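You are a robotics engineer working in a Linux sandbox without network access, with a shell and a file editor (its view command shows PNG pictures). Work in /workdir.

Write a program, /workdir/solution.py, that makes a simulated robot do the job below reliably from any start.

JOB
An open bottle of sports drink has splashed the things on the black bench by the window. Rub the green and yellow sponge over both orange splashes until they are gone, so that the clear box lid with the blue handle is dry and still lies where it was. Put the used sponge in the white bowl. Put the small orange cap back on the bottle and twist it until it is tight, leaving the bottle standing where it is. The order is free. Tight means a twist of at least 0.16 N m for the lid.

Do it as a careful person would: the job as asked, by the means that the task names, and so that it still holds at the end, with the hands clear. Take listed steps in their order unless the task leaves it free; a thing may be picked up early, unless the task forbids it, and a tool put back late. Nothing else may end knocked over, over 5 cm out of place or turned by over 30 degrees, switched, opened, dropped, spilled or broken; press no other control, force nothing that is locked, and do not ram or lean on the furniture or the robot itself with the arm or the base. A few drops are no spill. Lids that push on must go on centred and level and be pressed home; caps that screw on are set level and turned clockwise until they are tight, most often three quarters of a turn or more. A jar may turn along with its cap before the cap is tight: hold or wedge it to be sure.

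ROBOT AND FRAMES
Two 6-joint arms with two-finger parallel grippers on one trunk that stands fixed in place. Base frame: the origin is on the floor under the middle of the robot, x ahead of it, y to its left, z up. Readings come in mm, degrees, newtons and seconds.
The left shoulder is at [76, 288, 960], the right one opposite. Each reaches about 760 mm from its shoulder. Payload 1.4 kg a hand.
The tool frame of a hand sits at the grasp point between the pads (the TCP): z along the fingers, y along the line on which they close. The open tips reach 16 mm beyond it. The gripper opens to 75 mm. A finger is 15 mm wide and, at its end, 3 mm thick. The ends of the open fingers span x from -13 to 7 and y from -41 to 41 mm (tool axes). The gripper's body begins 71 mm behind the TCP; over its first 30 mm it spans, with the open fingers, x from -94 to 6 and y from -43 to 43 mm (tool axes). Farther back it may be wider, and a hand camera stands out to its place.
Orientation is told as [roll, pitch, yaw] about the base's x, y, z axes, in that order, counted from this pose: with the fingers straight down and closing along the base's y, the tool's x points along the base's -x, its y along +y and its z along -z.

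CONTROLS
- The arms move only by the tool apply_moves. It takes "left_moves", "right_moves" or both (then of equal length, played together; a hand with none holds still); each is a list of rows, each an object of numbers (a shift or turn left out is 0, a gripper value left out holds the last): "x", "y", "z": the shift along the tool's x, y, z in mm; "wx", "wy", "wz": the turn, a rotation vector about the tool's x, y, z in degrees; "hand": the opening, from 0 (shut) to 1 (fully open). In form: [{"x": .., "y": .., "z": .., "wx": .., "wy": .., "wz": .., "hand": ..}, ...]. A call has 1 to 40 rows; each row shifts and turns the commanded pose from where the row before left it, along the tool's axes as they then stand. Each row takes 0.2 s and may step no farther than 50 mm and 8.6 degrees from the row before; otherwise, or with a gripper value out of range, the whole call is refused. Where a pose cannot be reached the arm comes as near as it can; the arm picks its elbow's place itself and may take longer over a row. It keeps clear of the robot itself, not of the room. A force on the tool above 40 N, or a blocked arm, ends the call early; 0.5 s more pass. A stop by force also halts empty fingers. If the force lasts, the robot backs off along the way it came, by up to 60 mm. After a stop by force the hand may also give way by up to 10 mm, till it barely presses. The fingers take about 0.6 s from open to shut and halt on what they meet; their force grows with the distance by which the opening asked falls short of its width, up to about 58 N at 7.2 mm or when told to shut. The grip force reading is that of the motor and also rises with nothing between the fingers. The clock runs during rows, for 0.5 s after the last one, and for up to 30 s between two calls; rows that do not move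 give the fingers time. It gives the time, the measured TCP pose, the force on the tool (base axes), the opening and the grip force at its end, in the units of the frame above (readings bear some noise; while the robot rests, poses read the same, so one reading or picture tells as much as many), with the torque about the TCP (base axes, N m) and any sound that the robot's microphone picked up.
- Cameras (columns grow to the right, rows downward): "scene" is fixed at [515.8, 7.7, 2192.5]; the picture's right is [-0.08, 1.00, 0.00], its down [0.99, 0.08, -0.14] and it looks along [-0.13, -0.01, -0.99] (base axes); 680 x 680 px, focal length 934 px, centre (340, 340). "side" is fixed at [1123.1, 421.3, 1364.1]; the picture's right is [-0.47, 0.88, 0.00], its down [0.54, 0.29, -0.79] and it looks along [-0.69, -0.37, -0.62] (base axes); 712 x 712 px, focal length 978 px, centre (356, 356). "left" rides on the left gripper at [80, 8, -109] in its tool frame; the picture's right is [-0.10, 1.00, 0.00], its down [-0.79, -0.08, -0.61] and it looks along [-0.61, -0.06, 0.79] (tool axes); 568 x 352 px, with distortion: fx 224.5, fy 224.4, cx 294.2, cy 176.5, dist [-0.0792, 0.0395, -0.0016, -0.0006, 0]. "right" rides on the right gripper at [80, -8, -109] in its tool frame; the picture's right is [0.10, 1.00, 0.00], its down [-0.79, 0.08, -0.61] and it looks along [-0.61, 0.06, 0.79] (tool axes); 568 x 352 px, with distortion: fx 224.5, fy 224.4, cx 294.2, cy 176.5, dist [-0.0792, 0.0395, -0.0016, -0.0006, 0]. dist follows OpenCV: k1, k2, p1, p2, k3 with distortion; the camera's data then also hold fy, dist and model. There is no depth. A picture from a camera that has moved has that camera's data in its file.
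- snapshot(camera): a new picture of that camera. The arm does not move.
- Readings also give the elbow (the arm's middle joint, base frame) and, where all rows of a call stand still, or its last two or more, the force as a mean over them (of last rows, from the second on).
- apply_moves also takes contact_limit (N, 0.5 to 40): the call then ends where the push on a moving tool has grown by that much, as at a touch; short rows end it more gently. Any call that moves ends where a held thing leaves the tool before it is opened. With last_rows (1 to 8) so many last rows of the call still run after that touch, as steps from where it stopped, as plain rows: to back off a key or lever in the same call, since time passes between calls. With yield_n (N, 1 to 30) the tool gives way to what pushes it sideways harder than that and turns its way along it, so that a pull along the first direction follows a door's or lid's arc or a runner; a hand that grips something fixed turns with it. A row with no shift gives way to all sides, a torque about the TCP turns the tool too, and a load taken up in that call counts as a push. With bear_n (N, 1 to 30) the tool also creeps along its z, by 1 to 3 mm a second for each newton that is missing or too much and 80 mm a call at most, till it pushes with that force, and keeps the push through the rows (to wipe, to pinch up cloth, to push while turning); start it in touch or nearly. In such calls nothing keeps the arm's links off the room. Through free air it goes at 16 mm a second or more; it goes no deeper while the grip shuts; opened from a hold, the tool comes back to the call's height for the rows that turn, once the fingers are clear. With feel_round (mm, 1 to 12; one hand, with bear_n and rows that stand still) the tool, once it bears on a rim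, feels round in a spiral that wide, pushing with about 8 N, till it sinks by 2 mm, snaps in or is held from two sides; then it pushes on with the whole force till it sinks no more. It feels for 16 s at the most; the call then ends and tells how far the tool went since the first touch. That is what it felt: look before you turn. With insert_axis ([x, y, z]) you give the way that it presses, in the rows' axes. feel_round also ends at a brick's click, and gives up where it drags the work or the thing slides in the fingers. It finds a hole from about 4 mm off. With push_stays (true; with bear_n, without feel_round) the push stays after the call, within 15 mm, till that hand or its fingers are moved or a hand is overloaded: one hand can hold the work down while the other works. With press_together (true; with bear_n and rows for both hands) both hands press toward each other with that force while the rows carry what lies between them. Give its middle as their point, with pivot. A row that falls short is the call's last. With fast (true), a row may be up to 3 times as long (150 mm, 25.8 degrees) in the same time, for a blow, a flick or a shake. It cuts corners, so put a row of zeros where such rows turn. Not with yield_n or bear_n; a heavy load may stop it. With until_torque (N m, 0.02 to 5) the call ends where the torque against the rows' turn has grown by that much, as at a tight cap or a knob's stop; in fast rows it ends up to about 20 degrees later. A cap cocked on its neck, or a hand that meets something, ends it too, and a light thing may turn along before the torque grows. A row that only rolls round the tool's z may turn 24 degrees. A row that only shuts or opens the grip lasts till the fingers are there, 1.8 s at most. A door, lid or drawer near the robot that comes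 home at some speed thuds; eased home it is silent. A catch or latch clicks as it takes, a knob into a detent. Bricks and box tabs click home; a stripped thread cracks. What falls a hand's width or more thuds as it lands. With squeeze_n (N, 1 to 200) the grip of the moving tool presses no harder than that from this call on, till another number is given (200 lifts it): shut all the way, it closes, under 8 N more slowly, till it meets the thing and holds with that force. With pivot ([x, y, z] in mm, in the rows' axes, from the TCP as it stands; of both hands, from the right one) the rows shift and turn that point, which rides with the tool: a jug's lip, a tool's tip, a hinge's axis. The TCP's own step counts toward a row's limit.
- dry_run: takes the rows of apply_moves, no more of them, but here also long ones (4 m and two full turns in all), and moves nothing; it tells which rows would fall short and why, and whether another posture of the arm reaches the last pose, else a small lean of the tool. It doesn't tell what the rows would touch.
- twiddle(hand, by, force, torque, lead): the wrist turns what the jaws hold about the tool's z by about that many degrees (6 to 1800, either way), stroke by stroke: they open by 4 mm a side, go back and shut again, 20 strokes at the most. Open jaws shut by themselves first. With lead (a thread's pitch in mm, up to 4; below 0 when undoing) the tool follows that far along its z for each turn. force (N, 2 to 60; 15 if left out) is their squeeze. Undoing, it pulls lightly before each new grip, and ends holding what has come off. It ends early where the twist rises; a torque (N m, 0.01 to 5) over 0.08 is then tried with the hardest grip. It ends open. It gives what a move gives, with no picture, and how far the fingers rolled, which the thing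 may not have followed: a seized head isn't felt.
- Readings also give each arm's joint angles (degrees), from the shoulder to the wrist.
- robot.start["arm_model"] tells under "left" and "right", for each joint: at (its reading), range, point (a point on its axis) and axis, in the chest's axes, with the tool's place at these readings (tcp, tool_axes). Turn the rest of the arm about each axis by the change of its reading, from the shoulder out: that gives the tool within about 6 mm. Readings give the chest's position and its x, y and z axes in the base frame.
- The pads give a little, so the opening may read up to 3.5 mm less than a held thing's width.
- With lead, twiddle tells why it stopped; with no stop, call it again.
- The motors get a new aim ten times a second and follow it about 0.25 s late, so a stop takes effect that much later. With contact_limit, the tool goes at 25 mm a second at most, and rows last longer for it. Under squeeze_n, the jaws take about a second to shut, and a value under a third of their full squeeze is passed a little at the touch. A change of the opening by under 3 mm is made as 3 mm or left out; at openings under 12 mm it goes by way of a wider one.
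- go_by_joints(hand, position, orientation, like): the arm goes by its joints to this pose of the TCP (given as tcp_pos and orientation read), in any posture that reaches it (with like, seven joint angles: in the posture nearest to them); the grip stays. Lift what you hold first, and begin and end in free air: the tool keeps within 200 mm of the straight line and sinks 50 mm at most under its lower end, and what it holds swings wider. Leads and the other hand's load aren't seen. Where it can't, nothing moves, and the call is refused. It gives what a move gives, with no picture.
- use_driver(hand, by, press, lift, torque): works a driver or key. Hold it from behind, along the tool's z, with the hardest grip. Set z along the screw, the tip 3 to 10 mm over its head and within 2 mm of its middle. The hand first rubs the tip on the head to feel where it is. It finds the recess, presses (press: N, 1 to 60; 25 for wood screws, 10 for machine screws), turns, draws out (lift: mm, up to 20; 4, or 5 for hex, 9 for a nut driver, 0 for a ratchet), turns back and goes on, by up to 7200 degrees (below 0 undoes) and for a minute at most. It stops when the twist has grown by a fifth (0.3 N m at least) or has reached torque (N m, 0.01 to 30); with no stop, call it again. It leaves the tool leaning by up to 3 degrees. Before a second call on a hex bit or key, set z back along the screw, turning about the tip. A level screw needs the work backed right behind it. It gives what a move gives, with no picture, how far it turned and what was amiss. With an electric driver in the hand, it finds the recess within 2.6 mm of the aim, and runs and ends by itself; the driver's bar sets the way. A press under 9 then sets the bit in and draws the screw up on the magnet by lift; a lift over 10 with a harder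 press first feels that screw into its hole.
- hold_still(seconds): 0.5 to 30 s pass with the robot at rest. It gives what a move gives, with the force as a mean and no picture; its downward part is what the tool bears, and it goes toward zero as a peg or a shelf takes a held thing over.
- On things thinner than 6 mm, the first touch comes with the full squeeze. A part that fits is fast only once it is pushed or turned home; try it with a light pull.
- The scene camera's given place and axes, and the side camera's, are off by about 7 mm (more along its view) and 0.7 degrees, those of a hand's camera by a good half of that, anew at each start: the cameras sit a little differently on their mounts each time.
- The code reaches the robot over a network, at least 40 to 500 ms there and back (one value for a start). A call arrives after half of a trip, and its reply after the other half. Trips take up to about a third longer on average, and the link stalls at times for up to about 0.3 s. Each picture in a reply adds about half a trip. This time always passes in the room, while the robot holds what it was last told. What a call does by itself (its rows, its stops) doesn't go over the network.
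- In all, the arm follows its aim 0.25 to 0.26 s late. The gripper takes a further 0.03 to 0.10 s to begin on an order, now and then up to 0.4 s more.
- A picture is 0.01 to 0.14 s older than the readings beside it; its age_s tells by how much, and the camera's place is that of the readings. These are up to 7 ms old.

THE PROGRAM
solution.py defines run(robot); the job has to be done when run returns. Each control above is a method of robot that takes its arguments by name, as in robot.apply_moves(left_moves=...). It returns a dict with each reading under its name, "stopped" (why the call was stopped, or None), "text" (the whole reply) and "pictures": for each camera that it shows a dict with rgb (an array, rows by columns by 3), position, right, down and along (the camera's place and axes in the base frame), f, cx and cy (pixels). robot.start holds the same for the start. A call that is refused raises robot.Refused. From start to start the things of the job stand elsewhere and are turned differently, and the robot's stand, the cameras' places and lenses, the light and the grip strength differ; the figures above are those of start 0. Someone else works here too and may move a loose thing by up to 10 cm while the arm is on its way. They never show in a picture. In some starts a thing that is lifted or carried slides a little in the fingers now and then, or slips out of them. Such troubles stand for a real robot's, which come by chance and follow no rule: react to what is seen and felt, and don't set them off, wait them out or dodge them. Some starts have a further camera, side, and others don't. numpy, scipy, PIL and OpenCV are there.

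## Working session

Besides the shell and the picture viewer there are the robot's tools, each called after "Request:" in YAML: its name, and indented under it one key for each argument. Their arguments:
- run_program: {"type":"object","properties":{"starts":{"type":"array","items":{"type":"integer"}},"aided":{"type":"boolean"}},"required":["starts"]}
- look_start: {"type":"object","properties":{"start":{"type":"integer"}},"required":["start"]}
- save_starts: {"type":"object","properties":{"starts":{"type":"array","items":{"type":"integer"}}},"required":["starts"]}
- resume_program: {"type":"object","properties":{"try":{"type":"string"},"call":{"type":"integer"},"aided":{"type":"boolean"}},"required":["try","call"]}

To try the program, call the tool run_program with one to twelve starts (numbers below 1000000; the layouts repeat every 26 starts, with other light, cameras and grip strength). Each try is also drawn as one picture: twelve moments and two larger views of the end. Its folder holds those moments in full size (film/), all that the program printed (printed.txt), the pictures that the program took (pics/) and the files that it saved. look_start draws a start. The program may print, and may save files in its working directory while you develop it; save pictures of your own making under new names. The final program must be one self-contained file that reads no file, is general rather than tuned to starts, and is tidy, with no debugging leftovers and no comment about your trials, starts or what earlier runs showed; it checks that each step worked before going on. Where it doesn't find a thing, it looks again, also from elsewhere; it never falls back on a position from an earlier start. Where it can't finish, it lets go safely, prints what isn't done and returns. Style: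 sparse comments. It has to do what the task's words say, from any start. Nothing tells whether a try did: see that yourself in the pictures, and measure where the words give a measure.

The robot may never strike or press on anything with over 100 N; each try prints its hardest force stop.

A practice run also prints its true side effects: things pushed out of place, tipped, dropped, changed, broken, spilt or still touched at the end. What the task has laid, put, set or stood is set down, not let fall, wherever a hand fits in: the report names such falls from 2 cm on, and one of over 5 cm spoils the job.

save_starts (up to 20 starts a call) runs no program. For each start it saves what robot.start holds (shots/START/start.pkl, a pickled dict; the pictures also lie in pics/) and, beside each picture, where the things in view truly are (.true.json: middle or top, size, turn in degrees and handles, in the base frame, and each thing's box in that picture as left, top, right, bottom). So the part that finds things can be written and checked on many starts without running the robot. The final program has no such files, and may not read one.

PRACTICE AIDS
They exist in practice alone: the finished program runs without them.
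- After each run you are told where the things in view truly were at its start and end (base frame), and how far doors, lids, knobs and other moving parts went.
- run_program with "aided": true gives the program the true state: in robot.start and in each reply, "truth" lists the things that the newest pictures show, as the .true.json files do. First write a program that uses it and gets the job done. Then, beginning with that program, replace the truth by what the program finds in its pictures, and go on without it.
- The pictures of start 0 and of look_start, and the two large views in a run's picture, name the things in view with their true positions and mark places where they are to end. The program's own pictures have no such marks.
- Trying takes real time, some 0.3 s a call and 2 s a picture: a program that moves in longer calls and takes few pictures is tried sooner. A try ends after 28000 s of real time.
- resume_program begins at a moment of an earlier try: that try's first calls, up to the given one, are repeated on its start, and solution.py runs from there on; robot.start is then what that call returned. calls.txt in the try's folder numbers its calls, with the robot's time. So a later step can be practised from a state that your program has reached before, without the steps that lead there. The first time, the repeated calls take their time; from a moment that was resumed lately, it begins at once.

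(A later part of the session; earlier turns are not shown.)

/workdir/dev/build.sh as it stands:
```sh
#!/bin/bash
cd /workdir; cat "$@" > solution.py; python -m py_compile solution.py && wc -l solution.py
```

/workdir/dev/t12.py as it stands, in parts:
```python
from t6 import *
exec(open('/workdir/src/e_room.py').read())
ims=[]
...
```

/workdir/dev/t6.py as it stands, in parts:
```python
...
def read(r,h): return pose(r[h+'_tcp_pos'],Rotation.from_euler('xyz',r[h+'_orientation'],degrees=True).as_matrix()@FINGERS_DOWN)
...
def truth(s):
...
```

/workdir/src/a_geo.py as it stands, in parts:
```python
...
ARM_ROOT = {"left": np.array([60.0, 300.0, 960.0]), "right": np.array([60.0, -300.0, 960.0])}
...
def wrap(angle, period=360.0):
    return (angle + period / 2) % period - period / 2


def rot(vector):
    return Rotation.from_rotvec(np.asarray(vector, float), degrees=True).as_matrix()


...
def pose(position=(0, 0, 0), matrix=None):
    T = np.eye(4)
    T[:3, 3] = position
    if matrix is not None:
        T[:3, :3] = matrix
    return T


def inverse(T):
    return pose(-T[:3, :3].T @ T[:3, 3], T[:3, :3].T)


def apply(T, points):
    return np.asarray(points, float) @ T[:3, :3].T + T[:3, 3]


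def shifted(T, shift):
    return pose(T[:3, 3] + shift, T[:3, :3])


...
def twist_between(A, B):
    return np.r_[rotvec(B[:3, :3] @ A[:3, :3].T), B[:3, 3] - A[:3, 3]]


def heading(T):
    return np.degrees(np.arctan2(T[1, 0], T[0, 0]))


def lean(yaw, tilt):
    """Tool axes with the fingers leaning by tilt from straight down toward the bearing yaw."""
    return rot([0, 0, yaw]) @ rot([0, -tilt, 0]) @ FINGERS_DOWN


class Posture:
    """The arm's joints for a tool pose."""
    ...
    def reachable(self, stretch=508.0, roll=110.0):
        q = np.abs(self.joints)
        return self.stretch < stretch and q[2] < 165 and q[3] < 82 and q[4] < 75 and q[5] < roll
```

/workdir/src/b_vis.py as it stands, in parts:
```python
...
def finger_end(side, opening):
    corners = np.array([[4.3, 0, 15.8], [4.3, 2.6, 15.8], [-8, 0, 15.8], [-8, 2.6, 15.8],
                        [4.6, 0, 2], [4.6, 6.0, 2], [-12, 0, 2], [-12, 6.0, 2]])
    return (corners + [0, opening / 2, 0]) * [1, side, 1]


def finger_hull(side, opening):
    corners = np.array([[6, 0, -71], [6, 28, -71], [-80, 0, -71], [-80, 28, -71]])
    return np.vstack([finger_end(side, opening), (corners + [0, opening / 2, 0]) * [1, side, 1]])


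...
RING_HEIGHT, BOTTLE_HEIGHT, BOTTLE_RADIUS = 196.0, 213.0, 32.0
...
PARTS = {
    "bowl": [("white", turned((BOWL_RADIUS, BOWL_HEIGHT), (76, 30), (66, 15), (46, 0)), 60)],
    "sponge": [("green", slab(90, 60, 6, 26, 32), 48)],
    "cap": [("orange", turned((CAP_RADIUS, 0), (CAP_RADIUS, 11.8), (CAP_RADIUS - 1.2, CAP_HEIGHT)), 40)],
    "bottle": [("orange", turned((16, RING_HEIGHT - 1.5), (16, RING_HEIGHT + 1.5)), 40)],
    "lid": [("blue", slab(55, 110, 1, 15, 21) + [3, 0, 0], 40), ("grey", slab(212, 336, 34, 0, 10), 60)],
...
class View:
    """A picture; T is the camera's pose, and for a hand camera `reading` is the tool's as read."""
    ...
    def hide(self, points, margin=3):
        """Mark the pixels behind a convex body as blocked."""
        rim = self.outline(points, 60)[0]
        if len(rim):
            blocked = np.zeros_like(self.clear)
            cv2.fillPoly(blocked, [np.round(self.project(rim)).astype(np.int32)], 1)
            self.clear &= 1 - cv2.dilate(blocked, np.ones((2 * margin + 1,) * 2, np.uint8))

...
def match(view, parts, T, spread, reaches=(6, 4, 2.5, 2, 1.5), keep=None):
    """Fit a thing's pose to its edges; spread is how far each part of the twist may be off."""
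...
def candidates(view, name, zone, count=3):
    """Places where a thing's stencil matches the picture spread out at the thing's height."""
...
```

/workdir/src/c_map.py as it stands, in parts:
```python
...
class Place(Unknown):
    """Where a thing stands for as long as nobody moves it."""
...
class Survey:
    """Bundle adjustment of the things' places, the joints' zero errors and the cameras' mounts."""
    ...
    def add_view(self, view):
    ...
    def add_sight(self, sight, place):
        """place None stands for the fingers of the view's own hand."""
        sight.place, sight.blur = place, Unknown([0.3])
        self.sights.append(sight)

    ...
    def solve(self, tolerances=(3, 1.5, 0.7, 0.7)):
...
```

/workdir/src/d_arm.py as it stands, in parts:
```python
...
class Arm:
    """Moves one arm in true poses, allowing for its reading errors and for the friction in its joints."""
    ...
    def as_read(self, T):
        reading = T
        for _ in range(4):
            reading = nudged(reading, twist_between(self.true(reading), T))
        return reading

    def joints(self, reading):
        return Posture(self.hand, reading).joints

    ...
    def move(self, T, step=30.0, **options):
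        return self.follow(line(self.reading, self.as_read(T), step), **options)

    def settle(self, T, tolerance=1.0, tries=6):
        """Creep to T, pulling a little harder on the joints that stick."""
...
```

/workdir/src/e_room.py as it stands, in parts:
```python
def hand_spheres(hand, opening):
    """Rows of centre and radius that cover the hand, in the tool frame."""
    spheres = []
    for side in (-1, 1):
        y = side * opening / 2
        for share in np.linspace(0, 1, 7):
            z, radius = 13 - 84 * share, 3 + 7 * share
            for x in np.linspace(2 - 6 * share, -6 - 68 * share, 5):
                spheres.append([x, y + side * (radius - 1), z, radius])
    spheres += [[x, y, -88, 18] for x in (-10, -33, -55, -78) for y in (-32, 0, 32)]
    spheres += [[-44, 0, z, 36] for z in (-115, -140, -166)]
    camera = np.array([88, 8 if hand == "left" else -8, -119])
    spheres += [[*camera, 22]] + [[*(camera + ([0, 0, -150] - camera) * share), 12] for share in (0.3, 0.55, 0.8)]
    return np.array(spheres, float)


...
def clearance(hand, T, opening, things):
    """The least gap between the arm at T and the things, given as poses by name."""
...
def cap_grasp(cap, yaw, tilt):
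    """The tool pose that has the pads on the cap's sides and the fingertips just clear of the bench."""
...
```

View /workdir/dev/m0.png

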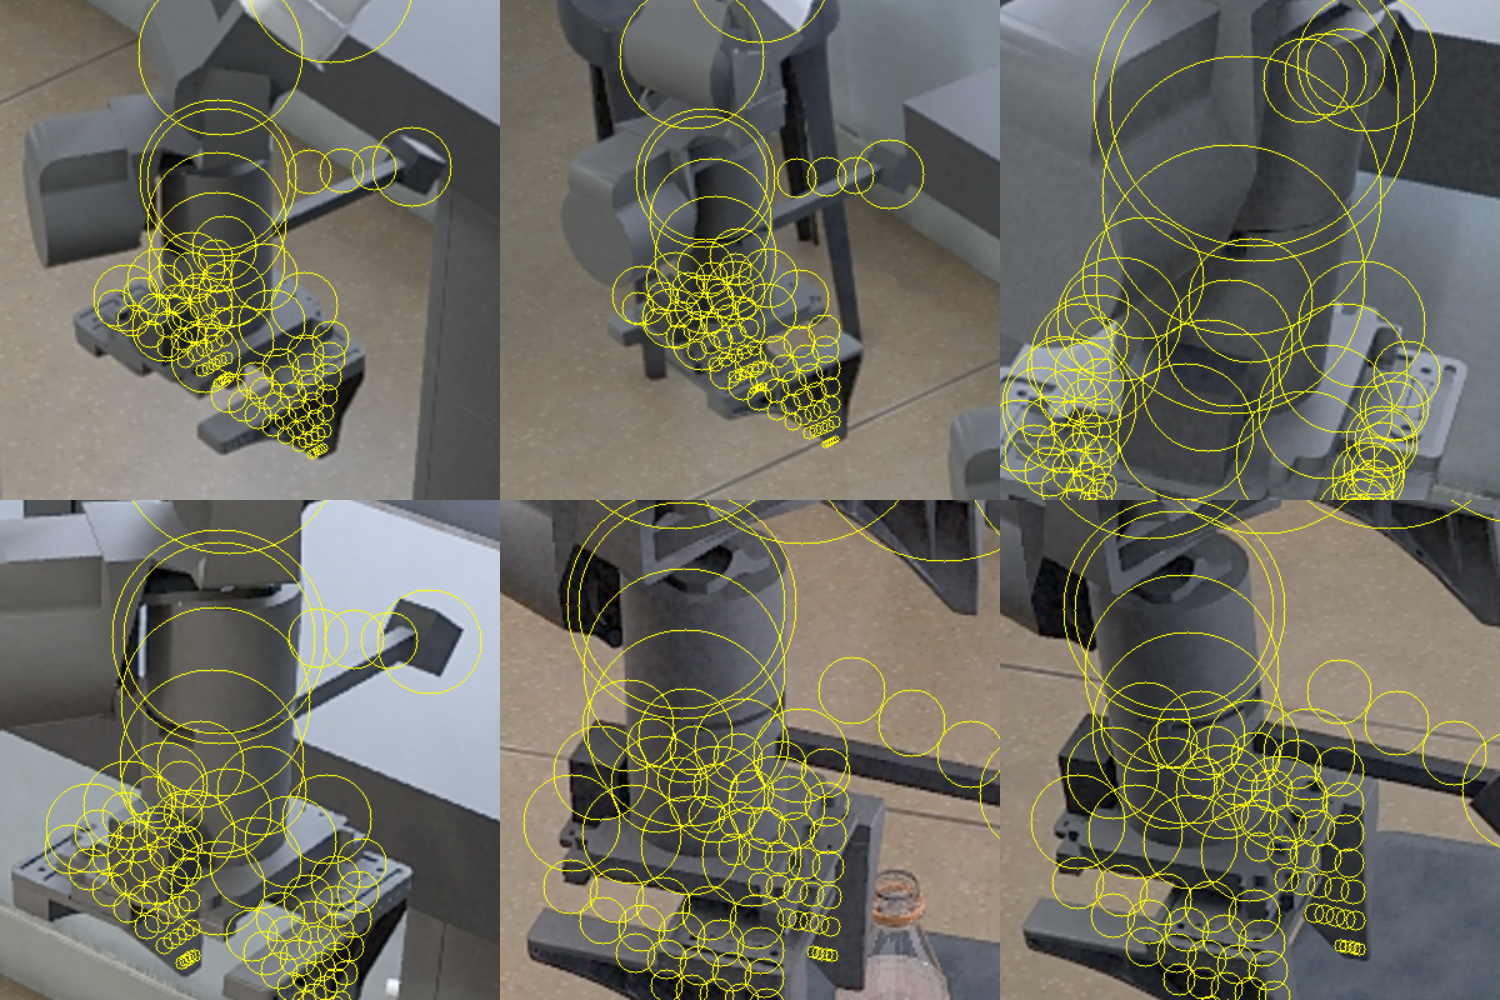

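```bash
cd /workdir; python - <<'EOF'
s=open('src/e_room.py').read()
s=s.replace("[[*(camera + ([0, 0, -150] - camera) * share), 12] for share in (0.3, 0.55, 0.8)]","[[*(camera + ([-20, 0, -100] - camera) * share), 10] for share in (0.25, 0.45, 0.65)]")
open('src/e_room.py','w').write(s)
EOF
cat > src/f_see.py <<'EOF'
BENCH_ZONE = (260, 700, -480, 480)
PERIOD = {"sponge": 180.0, "lid": 360.0}


class Lookout:
    """Finds the things in pictures and keeps the survey up to date."""

    def __init__(self, robot):
        self.robot, self.survey = robot, Survey()
        self.arms = {hand: Arm(robot, hand, self.survey) for hand in ARM_ROOT}
        self.held = {}

    def where(self, name):
        return self.survey.places[name].T

    def picture(self, arm):
        view = arm.look()
        for side in (-1, 1):
            view.hide(apply(view.tool, finger_hull(side, view.opening)))
        if arm.hand in self.held:
            name, grip = self.held[arm.hand]
            view.hide(apply(view.tool @ grip, PARTS[name][0][1]), 2)
        return view

    def measure_fingers(self, arm):
        view = arm.look()
        parts = [("dark", finger_end(side, view.opening), 40) for side in (-1, 1)]

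        def tips(rim):
            own = apply(inverse(view.tool), rim)
            return (own[:, 2] > 4) & (own[:, 0] > -6)

        sight = match(view, parts, view.tool, np.array([0, 0, 0, 4, 4, 4]), (8, 6, 4, 2.5, 2, 1.5), tips)
        P('fingers', arm.hand, view.opening, sight.quality, sight.good)
        if sight.quality > 0.6:
            self.survey.add_sight(sight, None)
            self.survey.solve()

    def find(self, view, name, tolerance):
        """The best sight of a thing in the view, and whether it is where it was."""
        place = self.survey.places.get(name)
        if place is not None:
            sight = match(view, PARTS[name], place.T, np.array([1, 1, 3, 3, 3, 3.0]))
            P('    pred', name, round(sight.quality, 2), sight.good, sight.visible, np.round(twist_between(place.T, sight.T), 1))
            if sight.quality > 0.6 and tolerance < 30:
                return sight, True
        best = None
        for score, guess in candidates(view, name, BENCH_ZONE, 2):
            sight = match(view, PARTS[name], guess, np.array([2, 2, 8, 10, 10, 10.0]))
            stayed = place is not None and np.linalg.norm((guess - place.T)[:2, 3]) < tolerance
            merit = score * sight.quality + 0.15 * stayed
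            P('    cand', name, round(score, 2), round(sight.quality, 2), np.round(guess[:2, 3]), stayed)
            if merit > 0.62 and (best is None or merit > best[0]):
                best = merit, sight, stayed
        return best[1:] if best else (None, False)

    def observe(self, view, names):
        practised = len({s.view for s in self.survey.sights if s.view.name == view.name and s.place}) >= 3
        seen = []
        for name in names:
            sight, stayed = self.find(view, name, 15 if practised else 80)
            if sight is None:
                continue
            if not stayed:
                P('  NEW PLACE', name, np.round(sight.T[:3, 3]))
                self.survey.places[name] = Place(sight.T)
            turn = heading(sight.T) - heading(self.where(name))
            if name in PERIOD:
                turn -= wrap(turn, PERIOD[name])
            sight.points = sight.points @ rot([0, 0, turn]).T
            self.survey.add_sight(sight, self.survey.places[name])
            seen.append(name)
        self.survey.solve()
        return seen

    def look(self, arm, *names):
        return self.observe(self.picture(arm), names or PARTS)

    def look_from_above(self):
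        view = View("scene", self.robot.snapshot(camera="scene")["pictures"]["scene"])
        self.survey.add_view(view)
        return self.observe(view, PARTS)


EOF
cat > dev/dbg.py <<'EOF'
import pickle
np.set_printoptions(linewidth=200,suppress=True)
LOG=open('log.txt','w')
def P(*a): print(*a,file=LOG); LOG.flush()
class Spy:
    def __init__(s,robot): s.r=robot; s.start=robot.start; s.Refused=robot.Refused; s.truth={}; s.n=0; s.see(robot.start)
    def see(s,r):
        for t in r.get('truth') or []: s.truth[t['name']]=t
    def __getattr__(s,name):
        def call(**k):
            r=getattr(s.r,name)(**k); s.n+=1; s.see(r)
            if name=='snapshot': P(f'#{s.n} snap',k['camera'])
            else:
                h=k.get('hand') or ('left' if 'left_moves' in k else 'right')
                opts={a:b for a,b in k.items() if not a.endswith('_moves')}
                n=len(k.get(h+'_moves',[]))
                if h+'_tcp_pos' in r:
                    P(f'#{s.n}',name,h,n,opts,'t',r['time'],r[h+'_tcp_pos'],r[h+'_orientation'],'F',r[h+'_contact_force'],'M',r[h+'_wrist_torque'],'op',r[h+'_opening'],r[h+'_grasp_force'],'STOP '+str(r['stopped']) if r['stopped'] else '')
                extra=[l for l in r['text'].split('\n') if not l.startswith(('left_','right_','chest','time'))]
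                if extra: P('     TEXT',extra)
            return r
        return call
    def t(s,name): 
        t=s.truth.get(name); return t and (t.get('centre'),t.get('turn',t.get('yaw')))
EOF
cat > dev/e4.py <<'EOF'
def survey_arm(L,hand):
    a=L.arms[hand]; m=np.array([1,1 if hand=='right' else -1,1]); s=m[1]
    a.move(pose(np.array([430,-250,830])*m,lean(0,25)))
    for o in (75,30):
        a.grip(o); L.measure_fingers(a)
    a.grip(75)
    for p,y,t in [([400,-150,800],0,-20),([400,-150,800],70,0),([400,-150,800],-50,0),([420,-230,760],0,10)]:
        a.move(pose(np.array(p)*m,lean(y*s,t))); P(L.look(a))
def report(L,robot):
    N=dict(bowl='plastic bowl',sponge='sponge',bottle='orange sports drink bottle',cap='lid',lid='box lid')
    P('places',{n:np.round(p.T[:3,3],1).tolist() for n,p in L.survey.places.items()})
    P('truth',{n:robot.t(N[n]) for n in N})
    for h in ARM_ROOT: P(h,np.round(L.survey.joints[h].value,1),np.round(L.survey.mounts[h].value,1))
def held_cap(L,a,grip):
    v=a.look()
    for side in(-1,1): v.hide(apply(v.tool,finger_hull(side,v.opening)),1)
    s=match(v,PARTS['cap'],v.tool@grip,np.array([3,3,0,2,2,2.]))
    g=inverse(v.tool)@s.T
    P('held',round(s.quality,2),s.good,np.round(g[:3,3],2),np.round(g[:3,2],3),'was',np.round(grip[:3,3],2),np.round(grip[:3,2],3))
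    return g,v
def run(robot):
    robot=Spy(robot); L=Lookout(robot); a=L.arms['right']; l=L.arms['left']
    l.move(pose([330,330,850],lean(0,0)))
    survey_arm(L,'right'); report(L,robot)
    things={n:L.where(n) for n in('bottle','bowl')}
    opts=[]
    for tilt in range(0,45,5):
        for yaw in range(-120,121,10):
            G=cap_grasp(L.where('cap'),yaw,tilt)
            if Posture('right',a.as_read(G)).reachable(500):
                c=min(clearance('right',shifted(G,[0,0,h]),55,things) for h in(0,30,60,100,150,200))
                opts.append((min(c,30)-.2*tilt-.02*abs(yaw),c,yaw,tilt))
    _,c,yaw,tilt=max(opts); P('grasp',c,yaw,tilt)
    G=lambda h:shifted(cap_grasp(L.where('cap'),yaw,tilt),[0,0,h])
    a.move(G(310),opening=55)
    for h in(120,30):
        a.move(G(h)); L.look(a,'cap','bottle','bowl'); P('slack',np.round(a.last_view.slack.value,1))
    a.move(G(0),step=5); a.settle(G(0)); L.look(a,'cap'); P('slack',np.round(a.last_view.slack.value,1),'off',np.round(twist_between(a.T,G(0)),1))
    a.settle(G(0))
    a.grip(0,squeeze_n=25)
    grip=inverse(a.T)@L.where('cap'); grip[1,3]=0
    grip,_=held_cap(L,a,grip)
    report(L,robot)
    a.move(shifted(a.T,[0,0,20]),step=8); a.move(G(310))
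    grip,_=held_cap(L,a,grip); L.held['right']=('cap',grip)
    def over(h,yw): 
        T=pose([0,0,0],lean(yw,tilt)); return shifted(T,L.where('bottle')[:3,3]+[0,0,BOTTLE_HEIGHT+h]-apply(T,grip[:3,3]))
    a.move(over(80,60))
    for yw in (60,-40,10):
        a.move(over(25,yw)); L.look(a,'bottle'); P('slack',np.round(a.last_view.slack.value,1)); report(L,robot)
    a.move(over(5,10),step=5); a.settle(over(5,10)); L.look(a,'bottle'); P('slack',np.round(a.last_view.slack.value,1),np.round(twist_between(a.T,over(5,10)),1)); report(L,robot)
    a.settle(over(5,10))
    for h in (2,-1,-4,-7,-10,-13):
        a.move(over(h,10),step=2); P('off',h,np.round(twist_between(a.T,over(0,10)),1))
        robot.snapshot(camera='right'); P(robot.t('lid'),robot.t('orange sports drink bottle'))
    pickle.dump((a.command,a.reading,a.T,grip,L.where('bottle')),open('state.pkl','wb'))
    P(robot.truth['lid'],robot.truth['orange sports drink bottle'])
    robot.snapshot(camera='side')
EOF
dev/build.sh src/a_geo.py dev/dbg.py src/b_vis.py src/c_map.py src/d_arm.py src/e_room.py src/f_see.py dev/e4.py
```

```text
759 solution.py
```

Request:
run_program:
  starts: [24,19]
  aided: true

```text
start 24: the program ran to its end; ended at 95 s after 63 calls; force stops 0; side effects: sports drink/cap is still touched; picture: runs/006_start24/film.png
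truly, at the start (base frame, mm): sponge middle [474.0, 90.0, 456.0]; plastic bowl middle [420.0, -60.0, 463.0], turned 90.0 degrees; orange sports drink bottle middle [384.0, -312.0, 546.0], turned 50.0 degrees; lid middle [480.0, -200.0, 447.0], turned 90.0 degrees; bench box carry handle middle [433.0, 330.0, 458.0], turned to -0.0 degrees (shut 0.0, open 92.0); box lid middle [420.0, 330.0, 447.0], turned 90.0 degrees
truly, at the end (base frame, mm): sponge middle [474.0, 90.0, 456.0]; plastic bowl middle [420.0, -60.0, 463.0], turned 90.0 degrees; orange sports drink bottle middle [384.0, -312.0, 547.0], turned 50.0 degrees; lid middle [386.0, -312.0, 656.0], turned 163.0 degrees; bench box carry handle middle [433.0, 330.0, 458.0], turned to -0.0 degrees (shut 0.0, open 92.0); box lid middle [420.0, 330.0, 447.0], turned 90.0 degrees; bench box right latch middle [247.0, 650.0, 559.0], turned to 148.0 degrees (shut 0.0, open 150.0)
truly, parts that move: bench box carry handle turns from 0 (shut) to 92 (open) degrees: -0 at the start, -0 to -0 on the way, -0 at the end; bench box right latch turns from 0 (shut) to 150 (open) degrees: 148 at the start, 148 to 148 on the way, 148 at the end

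start 19: the program ran to its end; ended at 84 s after 60 calls; force stops 0; side effects: sports drink/cap is still touched; picture: runs/006_start19/film.png
truly, at the start (base frame, mm): sponge middle [492.0, 99.0, 456.0]; plastic bowl middle [394.0, -59.0, 463.0], turned -91.0 degrees; orange sports drink bottle middle [373.0, -312.0, 546.0], turned 81.0 degrees; lid middle [530.0, -200.0, 447.0], turned 90.0 degrees
truly, at the end (base frame, mm): sponge middle [492.0, 99.0, 456.0]; plastic bowl middle [394.0, -59.0, 463.0], turned -91.0 degrees; orange sports drink bottle middle [377.0, -312.0, 547.0], turned 82.0 degrees; lid middle [380.0, -312.0, 654.0], turned 90.0 degrees; bench box carry handle middle [483.0, 330.0, 458.0], turned to -0.0 degrees (shut 0.0, open 92.0); box lid middle [470.0, 330.0, 447.0], turned 90.0 degrees
truly, parts that move: bench box carry handle turns from 0 (shut) to 92 (open) degrees: -0 at the start, -0 to -0 on the way, -0 at the end; bench box right latch turns from 0 (shut) to 150 (open) degrees: 148 at the start, 148 to 148 on the way, 148 at the end
```

```bash
cd /workdir; grep -v "cand\|^#.*snap" runs/006_start24/log.txt | cut -c1-260 | tail -95; ls runs/006_start24/pics; cat dev/mont.py
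```

```text
#25 apply_moves right 2 {} t 42.8 [474.4, -198.1, 460.5] [-3.1, 2.3, -71.0] F [-3.2, 0.7, 3.6] M [-0.04, -0.02, 0.0] op 55.0 0.0 
     TEXT ["right joints allow a turn about the tool's z of: [30.0, -20.0]"]
#26 apply_moves right 2 {} t 43.8 [473.7, -199.2, 457.9] [-3.1, 1.9, -71.3] F [0.2, 0.9, -1.0] M [0.03, -0.02, -0.01] op 55.0 0.0 
     TEXT ["right joints allow a turn about the tool's z of: [30.0, -20.0]"]
#27 apply_moves right 5 {} t 45.3 [473.2, -198.9, 458.0] [-3.3, 2.2, -71.1] F [-1.1, 0.9, 2.0] M [-0.03, -0.01, -0.01] op 55.0 0.1 
     TEXT ["right joints allow a turn about the tool's z of: [30.0, -20.0]"]
    pred cap 0.88 35 40 [ 0.   0.1 -0.3  3.1 -1.9 -5.9]
slack [-0.   0.   0.  -0.8 -0.6  0.9] off [ 0.1 -0.3  0.   5.6 -0.5  1.8]
#29 apply_moves right 5 {} t 47.0 [475.7, -197.9, 457.7] [-3.3, 2.2, -71.0] F [-1.0, 0.0, 1.1] M [0.01, -0.03, 0.0] op 55.0 0.0 
     TEXT ["right joints allow a turn about the tool's z of: [30.0, -20.0]"]
#30 apply_moves right 5 {} t 48.6 [476.6, -198.0, 459.1] [-3.3, 2.4, -71.1] F [-0.3, 0.4, -2.1] M [0.02, 0.0, -0.01] op 55.0 0.1 
     TEXT ["right joints allow a turn about the tool's z of: [30.0, -20.0]"]
#31 apply_moves right 2 {} t 49.6 [477.1, -197.7, 459.2] [-3.0, 2.3, -71.1] F [3.6, 0.4, -2.5] M [-0.01, 0.04, -0.01] op 55.0 0.0 
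     TEXT ["right joints allow a turn about the tool's z of: [30.0, -20.0]"]
#32 apply_moves right 2 {} t 50.5 [474.3, -198.4, 457.3] [-3.4, 2.1, -71.2] F [-0.8, 0.6, 0.9] M [0.04, -0.01, 0.0] op 55.0 0.1 
     TEXT ["right joints allow a turn about the tool's z of: [30.0, -20.0]"]
#33 apply_moves right 5 {} t 52.1 [473.8, -197.4, 457.6] [-3.5, 2.2, -71.1] F [-0.3, 0.0, -0.2] M [-0.02, 0.03, 0.0] op 55.0 0.1 
     TEXT ["right joints allow a turn about the tool's z of: [30.0, -20.0]"]
#34 apply_moves right 5 {} t 53.7 [474.5, -198.0, 458.5] [-3.6, 2.5, -71.2] F [-4.6, -0.1, 3.6] M [-0.03, -0.02, -0.06] op 55.0 0.1 
     TEXT ["right joints allow a turn about the tool's z of: [30.0, -20.0]"]
#35 apply_moves right 1 {'squeeze_n': 25} t 55.6 [473.6, -198.0, 457.9] [-3.7, 2.4, -71.2] F [-2.7, 1.0, 3.3] M [-0.01, -0.03, 0.01] op 30.8 24.7 
     TEXT ["right joints allow a turn about the tool's z of: [30.0, -20.0]"]
held 1.0 23 [-5.94  0.03 18.19] [-0.053 -0.021 -0.998] was [-4.03  0.   16.52] [ 0.004 -0.013 -1.   ]
places {'bowl': [432.9, -63.2, 439.9], 'sponge': [488.7, 85.7, 440.2], 'cap': [490.4, -202.3, 439.7], 'bottle': [393.1, -313.0, 440.0], 'lid': [439.1, 326.2, 440.0]}
truth {'bowl': ([420.0, -60.0, 463.0], 90.0), 'sponge': ([474.0, 90.0, 456.0], None), 'bottle': ([384.0, -312.0, 546.0], 50.0), 'cap': ([475.0, -202.0, 447.0], 88.0), 'lid': ([420.0, 330.0, 447.0], 90.0)}
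left [0. 0. 0. 0. 0. 0. 0. 0. 0.] [0. 0. 0. 0. 0. 0.]
right [ 0.2 -0.7  1.6 -4.3 -1.5 -0.8 -0.7 -0.5  0.6] [-0.1  0.   0.2  3.5  1.8 -6.9]
#37 apply_moves right 6 {} t 57.5 [471.4, -198.3, 477.1] [-3.9, 2.5, -71.2] F [4.3, 1.1, -5.1] M [0.04, 0.02, -0.03] op 30.8 24.6 
     TEXT ["right joints allow a turn about the tool's z of: [30.0, -40.0]"]
#38 apply_moves right 13 {} t 60.7 [478.1, -199.0, 769.9] [-3.5, 2.2, -71.2] F [-0.5, -0.5, -1.9] M [0.02, 0.0, -0.02] op 30.8 24.6 
     TEXT ["right joints allow a turn about the tool's z of: [30.0, -200.0]"]
held 0.58 14 [-6.29  0.1  18.37] [-0.047 -0.022 -0.999] was [-5.94  0.03 18.19] [-0.053 -0.021 -0.998]
#40 apply_moves right 30 {} t 67.4 [381.9, -314.3, 755.6] [3.5, 0.6, 58.7] F [6.7, 1.3, -3.6] M [0.0, 0.02, -0.09] op 30.6 24.0 
     TEXT ["right joints allow a turn about the tool's z of: [180.0, -60.0]"]
#41 apply_moves right 5 {} t 69.0 [383.5, -314.4, 699.8] [3.1, 0.1, 59.1] F [-1.4, 0.5, 1.6] M [-0.01, 0.03, 0.01] op 30.6 23.9 
     TEXT ["right joints allow a turn about the tool's z of: [180.0, -60.0]"]
    pred bottle 0.94 29 31 [ 0.7 -0.4  0.1 -1.1 -2.1  1.9]
slack [ 0.  -0.   0.   0.2  1.1  0.3]
places {'bowl': [429.6, -64.0, 440.0], 'sponge': [483.9, 85.4, 440.2], 'cap': [488.2, -202.7, 439.7], 'bottle': [392.8, -314.6, 439.9], 'lid': [432.2, 325.7, 440.0]}
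truth {'bowl': ([420.0, -60.0, 463.0], 90.0), 'sponge': ([474.0, 90.0, 456.0], None), 'bottle': ([384.0, -312.0, 546.0], 50.0), 'cap': ([388.0, -308.0, 688.0], -145.0), 'lid': ([420.0, 330.0, 447.0], 90.0)}
left [0. 0. 0. 0. 0. 0. 0. 0. 0.] [0. 0. 0. 0. 0. 0.]
right [ 0.2 -0.6  1.5 -3.8 -1.5 -1.3 -0.   0.   0.6] [-0.2  0.   0.2  3.5  1.5 -6.8]
#43 apply_moves right 24 {} t 74.5 [381.5, -304.6, 699.5] [-0.6, 3.4, -41.3] F [3.3, -0.7, -1.9] M [0.04, 0.05, 0.06] op 30.4 23.2 
     TEXT ["right joints allow a turn about the tool's z of: [80.0, -160.0]"]
    pred bottle 1.0 25 25 [ 0.4 -0.3  0.  -0.9 -0.8  2.6]
slack [ 0.1 -0.   0.   0.7  1.7 -0.4]
places {'bowl': [427.5, -63.9, 440.0], 'sponge': [481.6, 85.6, 440.2], 'cap': [486.3, -202.5, 439.7], 'bottle': [391.6, -314.9, 440.0], 'lid': [429.4, 326.0, 440.0]}
truth {'bowl': ([420.0, -60.0, 463.0], 90.0), 'sponge': ([474.0, 90.0, 456.0], None), 'bottle': ([384.0, -312.0, 546.0], 50.0), 'cap': ([385.0, -309.0, 680.0], 114.0), 'lid': ([420.0, 330.0, 447.0], 90.0)}
left [0. 0. 0. 0. 0. 0. 0. 0. 0.] [0. 0. 0. 0. 0. 0.]
right [ 0.2 -0.5  1.5 -3.6 -1.4 -1.4  0.1 -0.   0.6] [-0.3  0.1  0.2  3.5  1.4 -7. ]
#45 apply_moves right 13 {} t 77.8 [376.0, -313.4, 698.4] [1.7, 2.5, 8.2] F [2.5, -0.1, -1.7] M [0.01, 0.01, -0.04] op 30.4 22.7 
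     TEXT ["right joints allow a turn about the tool's z of: [130.0, -110.0]"]
    pred bottle 1.0 25 25 [ 0.  -0.2  0.3 -0.7 -0.1  2.8]
slack [-0.   0.   0.  -0.1 -0.1 -0.2]
places {'bowl': [427.6, -63.8, 440.0], 'sponge': [481.7, 85.7, 440.2], 'cap': [486.3, -202.4, 439.7], 'bottle': [391.6, -314.7, 440.0], 'lid': [429.5, 326.0, 440.0]}
truth {'bowl': ([420.0, -60.0, 463.0], 90.0), 'sponge': ([474.0, 90.0, 456.0], None), 'bottle': ([384.0, -312.0, 546.0], 50.0), 'cap': ([383.0, -314.0, 680.0], 164.0), 'lid': ([420.0, 330.0, 447.0], 90.0)}
left [0. 0. 0. 0. 0. 0. 0. 0. 0.] [0. 0. 0. 0. 0. 0.]
right [ 0.2 -0.5  1.5 -3.7 -1.4 -1.3  0.  -0.   0.6] [-0.3  0.   0.2  3.5  1.4 -7. ]
#47 apply_moves right 7 {} t 79.9 [377.7, -311.8, 679.0] [2.0, 2.5, 8.3] F [-1.3, -1.9, 0.5] M [0.02, 0.04, 0.08] op 30.4 22.6 
     TEXT ["right joints allow a turn about the tool's z of: [130.0, -110.0]"]
#48 apply_moves right 2 {} t 80.8 [378.1, -311.9, 678.9] [1.9, 2.5, 8.3] F [-1.3, -0.5, 0.9] M [-0.02, -0.01, 0.01] op 30.4 23.2 
     TEXT ["right joints allow a turn about the tool's z of: [130.0, -110.0]"]
#49 apply_moves right 2 {} t 81.8 [378.7, -311.6, 680.3] [1.8, 2.4, 8.3] F [0.4, -0.4, -2.2] M [-0.03, -0.05, 0.04] op 30.4 23.0 
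     TEXT ["right joints allow a turn about the tool's z of: [130.0, -110.0]"]
    pred bottle 1.0 20 20 [ 0.  -0.2  0.3 -0.8 -0.1  2. ]
slack [-0.  -0.   0.   0.2 -0.1 -0. ] [ 0.   0.   0.2  0.2  0.1 -0.7]
places {'bowl': [427.7, -63.8, 440.0], 'sponge': [481.8, 85.7, 440.2], 'cap': [486.4, -202.4, 439.7], 'bottle': [391.6, -314.7, 440.0], 'lid': [429.7, 326.0, 440.0]}
truth {'bowl': ([420.0, -60.0, 463.0], 90.0), 'sponge': ([474.0, 90.0, 456.0], None), 'bottle': ([384.0, -312.0, 546.0], 50.0), 'cap': ([385.0, -312.0, 662.0], 164.0), 'lid': ([420.0, 330.0, 447.0], 90.0)}
left [0. 0. 0. 0. 0. 0. 0. 0. 0.] [0. 0. 0. 0. 0. 0.]
right [ 0.2 -0.5  1.5 -3.6 -1.4 -1.3  0.   0.   0.6] [-0.3  0.   0.2  3.5  1.4 -7. ]
#51 apply_moves right 5 {} t 83.5 [378.7, -311.7, 677.4] [1.8, 2.2, 8.4] F [-1.1, -0.2, 2.2] M [-0.01, 0.02, 0.01] op 30.4 22.6 
     TEXT ["right joints allow a turn about the tool's z of: [130.0, -110.0]"]
off 2 [-0.   0.3  0.  -0.   0.1 -3. ]
([386.0, -312.0, 660.0], 164.0) ([384.0, -312.0, 546.0], 50.0)
#53 apply_moves right 6 {} t 85.4 [378.7, -312.0, 677.3] [1.8, 2.3, 8.4] F [-2.8, 0.3, 4.4] M [0.02, -0.03, -0.07] op 30.4 23.2 
     TEXT ["right joints allow a turn about the tool's z of: [130.0, -110.0]"]
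off -1 [ 0.   0.2  0.  -0.   0.4 -2.9]
([386.0, -312.0, 660.0], 164.0) ([384.0, -312.0, 546.0], 50.0)
#55 apply_moves right 7 {} t 87.4 [378.9, -311.8, 677.1] [1.8, 2.4, 8.4] F [-3.8, 1.0, 7.4] M [-0.01, -0.06, -0.01] op 30.4 23.7 
     TEXT ["right joints allow a turn about the tool's z of: [130.0, -110.0]"]
off -4 [ 0.   0.1  0.  -0.2  0.2 -2.7]
([386.0, -312.0, 659.0], 164.0) ([384.0, -312.0, 546.0], 50.0)
#57 apply_moves right 8 {} t 89.7 [379.4, -311.7, 676.8] [1.8, 2.4, 8.4] F [-2.7, -0.6, 8.4] M [0.03, 0.01, -0.02] op 30.4 23.1 
     TEXT ["right joints allow a turn about the tool's z of: [130.0, -110.0]"]
off -7 [ 0.   0.1  0.  -0.7  0.1 -2.4]
([386.0, -312.0, 659.0], 164.0) ([384.0, -312.0, 546.0], 50.0)
#59 apply_moves right 10 {} t 92.4 [380.4, -311.7, 675.6] [1.8, 2.4, 8.4] F [-3.1, 0.0, 9.5] M [-0.02, 0.03, -0.02] op 30.4 23.4 
     TEXT ["right joints allow a turn about the tool's z of: [130.0, -110.0]"]
off -10 [ 0.   0.1  0.  -1.7  0.1 -1.2]
([387.0, -312.0, 658.0], 164.0) ([384.0, -312.0, 546.0], 50.0)
#61 apply_moves right 11 {} t 95.2 [380.6, -311.5, 673.0] [1.8, 2.4, 8.5] F [-2.6, -0.5, 9.4] M [-0.02, -0.18, 0.02] op 30.4 22.8 
     TEXT ["right joints allow a turn about the tool's z of: [130.0, -110.0]"]
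off -13 [ 0.   0.1 -0.1 -1.9 -0.1  1.4]
([386.0, -312.0, 656.0], 163.0) ([384.0, -312.0, 547.0], 50.0)
{'name': 'lid', 'centre': [386.0, -312.0, 656.0], 'size': [32.0, 32.0, 13.0], 'yaw': 163.0, 'tilt': 14, 'foot_top_z': [644.0, 667.0]} {'name': 'orange sports drink bottle', 'centre': [384.0, -312.0, 547.0], 'size': [64.0, 64.0, 213.0], 'yaw': 50.0, 'tilt': 0, 
000_left.json
000_left.png
000_right.json
000_right.png
000_scene.json
000_scene.png
000_side.json
000_side.png
005_right.json
005_right.png
007_right.json
007_right.png
011_right.json
011_right.png
013_right.json
013_right.png
016_right.json
016_right.png
018_right.json
018_right.png
022_right.json
022_right.png
024_right.json
024_right.png
034_right.json
034_right.png
044_right.json
044_right.png
048_right.json
048_right.png
052_right.json
052_right.png
055_right.json
055_right.png
057_right.json
057_right.png
062_right.json
062_right.png
064_right.json
064_right.png
067_right.json
067_right.png
069_right.json
069_right.png
071_right.json
071_right.png
074_right.json
074_right.png
076_right.json
076_right.png
077_side.json
077_side.png
import sys,cv2,numpy as np
def mont(ims,cols,w,h):
    rows=(len(ims)+cols-1)//cols
    M=np.zeros((rows*h,cols*w,3),np.uint8)
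    for i,im in enumerate(ims):
        M[i//cols*h:(i//cols+1)*h,i%cols*w:(i%cols+1)*w]=cv2.resize(im,(w,h),interpolation=cv2.INTER_AREA)
    return M
if __name__=='__main__':
    for k in range(2):
        ims=[]
        for s in range(13*k,13*k+13):
            im=cv2.imread(f'shots/{s}/pics/000_scene.png'); cv2.putText(im,str(s),(10,50),0,1.5,(0,255,255),3); ims.append(im)
        cv2.imwrite(f'dev/m{k}.png',mont(ims,5,390,390))
```

```bash
cd /workdir; cat > dev/mm.py <<'EOF'
import sys,cv2,numpy as np,glob
# usage: mm.py rundir cols crop(x0,y0,x1,y1 or -) scale names...
d,cols,crop,sc=sys.argv[1],int(sys.argv[2]),sys.argv[3],float(sys.argv[4]); ims=[]
for n in sys.argv[5:]:
    f=sorted(glob.glob(f'/workdir/runs/{d}/pics/{n}*.png'))[0]; im=cv2.imread(f)
    if crop!='-': x0,y0,x1,y1=map(int,crop.split(',')); im=im[y0:y1,x0:x1]
    im=cv2.resize(im,None,fx=sc,fy=sc,interpolation=cv2.INTER_CUBIC if sc>1 else cv2.INTER_AREA)
    if ims: im=cv2.resize(im,ims[0].shape[1::-1])
    cv2.putText(im,n,(3,14),0,.5,(0,255,255),1); ims.append(im)
while len(ims)%cols: ims.append(ims[0]*0)
cv2.imwrite('/workdir/dev/m0.png',np.vstack([np.hstack(ims[i:i+cols]) for i in range(0,len(ims),cols)]))
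EOF
python dev/mm.py 006_start24 4 200,40,400,240 2 024 034 044 048 052 055 057 062 064 069 074 076; grep -v "cand\|^#.*snap\|joints allow" runs/006_start24/log.txt | cut -c1-200 | sed -n 1,75p
```

```text
#1 apply_moves left 12 {} t 3.0 [329.6, 330.5, 850.8] [0.1, 0.0, -0.1] F [2.3, -0.7, -1.2] M [0.07, -0.02, 0.02] op 75.0 0.1 
#2 apply_moves right 9 {} t 5.4 [430.7, -249.6, 831.0] [0.0, -24.7, 0.2] F [2.7, -0.5, -0.5] M [0.02, 0.03, 0.08] op 75.0 0.0 
#3 apply_moves right 1 {} t 6.2 [430.7, -249.5, 831.0] [0.0, -24.7, 0.2] F [1.9, -0.6, -0.7] M [0.04, 0.09, 0.03] op 75.0 0.2 
fingers right 75.0 0.6578947368421053 25
#5 apply_moves right 1 {} t 7.4 [430.8, -249.8, 830.5] [-0.1, -25.0, 0.0] F [2.3, -0.1, -1.0] M [0.03, -0.04, 0.0] op 30.2 0.1 
fingers right 30.2 1.0 28
#7 apply_moves right 1 {} t 8.7 [430.8, -249.9, 830.5] [-0.1, -25.0, 0.0] F [1.7, 0.1, -0.3] M [-0.02, -0.01, 0.02] op 75.0 0.0 
#8 apply_moves right 13 {} t 11.9 [399.2, -151.5, 799.8] [-0.3, 20.0, 0.0] F [-5.4, -3.5, 1.7] M [-0.01, -0.02, 0.03] op 75.0 0.1 
  NEW PLACE bowl [401. -62. 450.]
  NEW PLACE sponge [458.  81. 454.]
  NEW PLACE cap [ 457. -204.  433.]
  NEW PLACE bottle [ 367. -309.  455.]
  NEW PLACE lid [415. 329. 446.]
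['bowl', 'sponge', 'cap', 'bottle', 'lid']
#10 apply_moves right 18 {} t 16.4 [384.2, -155.6, 804.7] [3.4, 1.9, 69.7] F [4.2, 1.8, -0.4] M [-0.02, 0.02, -0.03] op 75.0 0.1 
    pred bowl 1.0 60 60 [ 0.5 -0.1  0.1  2.9  3.4  2.7]
    pred sponge 0.88 42 48 [ 1.  -0.2  0.4  2.1  1.8  6.6]
    pred cap 1.0 40 40 [ 0.  -0.2 -0.3  3.9  4.1 -1.9]
    pred bottle 0.0 0 0 [0. 0. 0. 0. 0. 0.]
    pred lid 0.9 70 78 [ 0.7 -0.2 -0.   2.1  5.3  5.1]
['bowl', 'sponge', 'cap', 'lid']
#12 apply_moves right 28 {} t 22.9 [387.2, -147.5, 807.2] [-2.2, 2.7, -50.9] F [7.3, 2.2, -1.2] M [0.06, 0.05, 0.05] op 75.0 0.1 
    pred bowl 1.0 43 43 [ 0.   0.  -0.3  3.7 -0.2  0.8]
    pred sponge 0.9 19 21 [ 0.4 -0.  -0.2  5.7 -2.8  2.5]
    pred cap 0.88 35 40 [-0.1  0.   0.1  3.4 -1.4 -0.9]
    pred bottle 0.0 0 0 [0. 0. 0. 0. 0. 0.]
    pred lid 0.0 0 0 [0. 0. 0. 0. 0. 0.]
['bowl', 'cap']
#14 apply_moves right 14 {} t 26.7 [408.5, -226.3, 763.1] [0.8, -6.6, -1.4] F [-0.5, 0.4, 1.5] M [-0.04, -0.03, 0.0] op 75.0 0.2 
    pred bowl 1.0 47 47 [ 0.4 -0.1 -0.3  0.3 -3.9 -2.9]
    pred sponge 0.98 47 48 [ 1.2 -0.4 -0.5 -0.7 -6.2  0.8]
    pred cap 1.0 40 40 [ 0.1 -0.1 -0.3  0.8 -4.2 -3.6]
    pred bottle 0.75 30 40 [ 0.6 -0.1 -0.  -0.6 -1.5 -0. ]
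    pred lid 0.55 22 23 [ 0.7  0.2  0.2  1.  -2.2 -2.3]
['bowl', 'sponge', 'cap', 'bottle']
places {'bowl': [426.3, -63.7, 439.8], 'sponge': [482.4, 84.3, 440.1], 'cap': [482.3, -202.5, 440.1], 'bottle': [387.4, -312.5, 440.0], 'lid': [434.0, 325.2, 439.9]}
truth {'bowl': ([420.0, -60.0, 463.0], 90.0), 'sponge': ([474.0, 90.0, 456.0], None), 'bottle': ([384.0, -312.0, 546.0], 50.0), 'cap': ([480.0, -200.0, 447.0], 90.0), 'lid': ([420.0, 330.0, 447.0], 90
left [0. 0. 0. 0. 0. 0. 0. 0. 0.] [0. 0. 0. 0. 0. 0.]
right [ 0.1 -0.6  2.  -4.2 -1.2 -0.6 -0.5  0.1  0.4] [-0.2  0.1  0.2  3.5  1.4 -6.6]
grasp 44.85498315535686 -70 0
#16 apply_moves right 17 {} t 31.4 [473.8, -198.5, 773.2] [-2.7, 1.7, -70.5] F [-5.3, -0.2, 1.2] M [-0.03, -0.02, 0.06] op 55.0 0.1 
#17 apply_moves right 10 {} t 34.0 [474.6, -198.7, 581.7] [-2.5, 1.8, -70.6] F [-7.2, 0.3, 5.3] M [-0.01, -0.01, -0.01] op 55.0 0.0 
    pred cap 0.95 38 40 [-0.2 -0.   1.   4.7 -1.3 -6. ]
    pred bottle 0.7 28 40 [-0.4  0.5 -0.2  0.8 -2.  -1.1]
    pred bowl 0.29 7 7 [-0.   0.3 -0.3  4.   0.4  0. ]
slack [ 0.   0.   0.  -0.6 -0.1  0.4]
#19 apply_moves right 7 {} t 36.1 [475.8, -198.3, 490.8] [-2.6, 1.8, -70.7] F [-8.1, -1.3, 6.9] M [-0.02, -0.04, 0.06] op 55.0 0.0 
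    pred cap 1.0 40 40 [ 0.1  0.1 -0.3  2.4 -1.7 -5.9]
    pred bottle 0.0 0 0 [0. 0. 0. 0. 0. 0.]
    pred bowl 0.08 2 2 [-0.   0.1  0.1  2.   0.8 -0.1]
slack [-0.   0.  -0.  -0.6 -0.4  0.6]
#21 apply_moves right 10 {} t 38.9 [476.0, -198.3, 461.1] [-2.7, 2.0, -71.0] F [-3.6, -0.4, 4.1] M [-0.03, -0.03, -0.06] op 55.0 0.0 
#22 apply_moves right 2 {} t 39.9 [476.0, -198.3, 461.1] [-2.7, 2.0, -71.0] F [-4.6, 0.3, 4.7] M [0.0, 0.0, -0.01] op 55.0 0.1 
#23 apply_moves right 2 {} t 40.9 [475.9, -198.2, 460.9] [-2.7, 2.0, -71.0] F [-4.2, -0.4, 4.3] M [0.0, 0.0, 0.02] op 55.0 0.0 
#24 apply_moves right 2 {} t 41.8 [474.5, -198.3, 460.2] [-3.2, 2.1, -71.1] F [-3.8, -1.1, 4.3] M [-0.02, -0.06, 0.03] op 55.0 0.0 
#25 apply_moves right 2 {} t 42.8 [474.4, -198.1, 460.5] [-3.1, 2.3, -71.0] F [-3.2, 0.7, 3.6] M [-0.04, -0.02, 0.0] op 55.0 0.0 
#26 apply_moves right 2 {} t 43.8 [473.7, -199.2, 457.9] [-3.1, 1.9, -71.3] F [0.2, 0.9, -1.0] M [0.03, -0.02, -0.01] op 55.0 0.0 
#27 apply_moves right 5 {} t 45.3 [473.2, -198.9, 458.0] [-3.3, 2.2, -71.1] F [-1.1, 0.9, 2.0] M [-0.03, -0.01, -0.01] op 55.0 0.1 
    pred cap 0.88 35 40 [ 0.   0.1 -0.3  3.1 -1.9 -5.9]
slack [-0.   0.   0.  -0.8 -0.6  0.9] off [ 0.1 -0.3  0.   5.6 -0.5  1.8]
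#29 apply_moves right 5 {} t 47.0 [475.7, -197.9, 457.7] [-3.3, 2.2, -71.0] F [-1.0, 0.0, 1.1] M [0.01, -0.03, 0.0] op 55.0 0.0 
#30 apply_moves right 5 {} t 48.6 [476.6, -198.0, 459.1] [-3.3, 2.4, -71.1] F [-0.3, 0.4, -2.1] M [0.02, 0.0, -0.01] op 55.0 0.1 
#31 apply_moves right 2 {} t 49.6 [477.1, -197.7, 459.2] [-3.0, 2.3, -71.1] F [3.6, 0.4, -2.5] M [-0.01, 0.04, -0.01] op 55.0 0.0 
#32 apply_moves right 2 {} t 50.5 [474.3, -198.4, 457.3] [-3.4, 2.1, -71.2] F [-0.8, 0.6, 0.9] M [0.04, -0.01, 0.0] op 55.0 0.1 
#33 apply_moves right 5 {} t 52.1 [473.8, -197.4, 457.6] [-3.5, 2.2, -71.1] F [-0.3, 0.0, -0.2] M [-0.02, 0.03, 0.0] op 55.0 0.1 
#34 apply_moves right 5 {} t 53.7 [474.5, -198.0, 458.5] [-3.6, 2.5, -71.2] F [-4.6, -0.1, 3.6] M [-0.03, -0.02, -0.06] op 55.0 0.1 
#35 apply_moves right 1 {'squeeze_n': 25} t 55.6 [473.6, -198.0, 457.9] [-3.7, 2.4, -71.2] F [-2.7, 1.0, 3.3] M [-0.01, -0.03, 0.01] op 30.8 24.7 
held 1.0 23 [-5.94  0.03 18.19] [-0.053 -0.021 -0.998] was [-4.03  0.   16.52] [ 0.004 -0.013 -1.   ]
places {'bowl': [432.9, -63.2, 439.9], 'sponge': [488.7, 85.7, 440.2], 'cap': [490.4, -202.3, 439.7], 'bottle': [393.1, -313.0, 440.0], 'lid': [439.1, 326.2, 440.0]}
truth {'bowl': ([420.0, -60.0, 463.0], 90.0), 'sponge': ([474.0, 90.0, 456.0], None), 'bottle': ([384.0, -312.0, 546.0], 50.0), 'cap': ([475.0, -202.0, 447.0], 88.0), 'lid': ([420.0, 330.0, 447.0], 90
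left [0. 0. 0. 0. 0. 0. 0. 0. 0.] [0. 0. 0. 0. 0. 0.]
right [ 0.2 -0.7  1.6 -4.3 -1.5 -0.8 -0.7 -0.5  0.6] [-0.1  0.   0.2  3.5  1.8 -6.9]
#37 apply_moves right 6 {} t 57.5 [471.4, -198.3, 477.1] [-3.9, 2.5, -71.2] F [4.3, 1.1, -5.1] M [0.04, 0.02, -0.03] op 30.8 24.6 
#38 apply_moves right 13 {} t 60.7 [478.1, -199.0, 769.9] [-3.5, 2.2, -71.2] F [-0.5, -0.5, -1.9] M [0.02, 0.0, -0.02] op 30.8 24.6 
held 0.58 14 [-6.29  0.1  18.37] [-0.047 -0.022 -0.999] was [-5.94  0.03 18.19] [-0.053 -0.021 -0.998]
```

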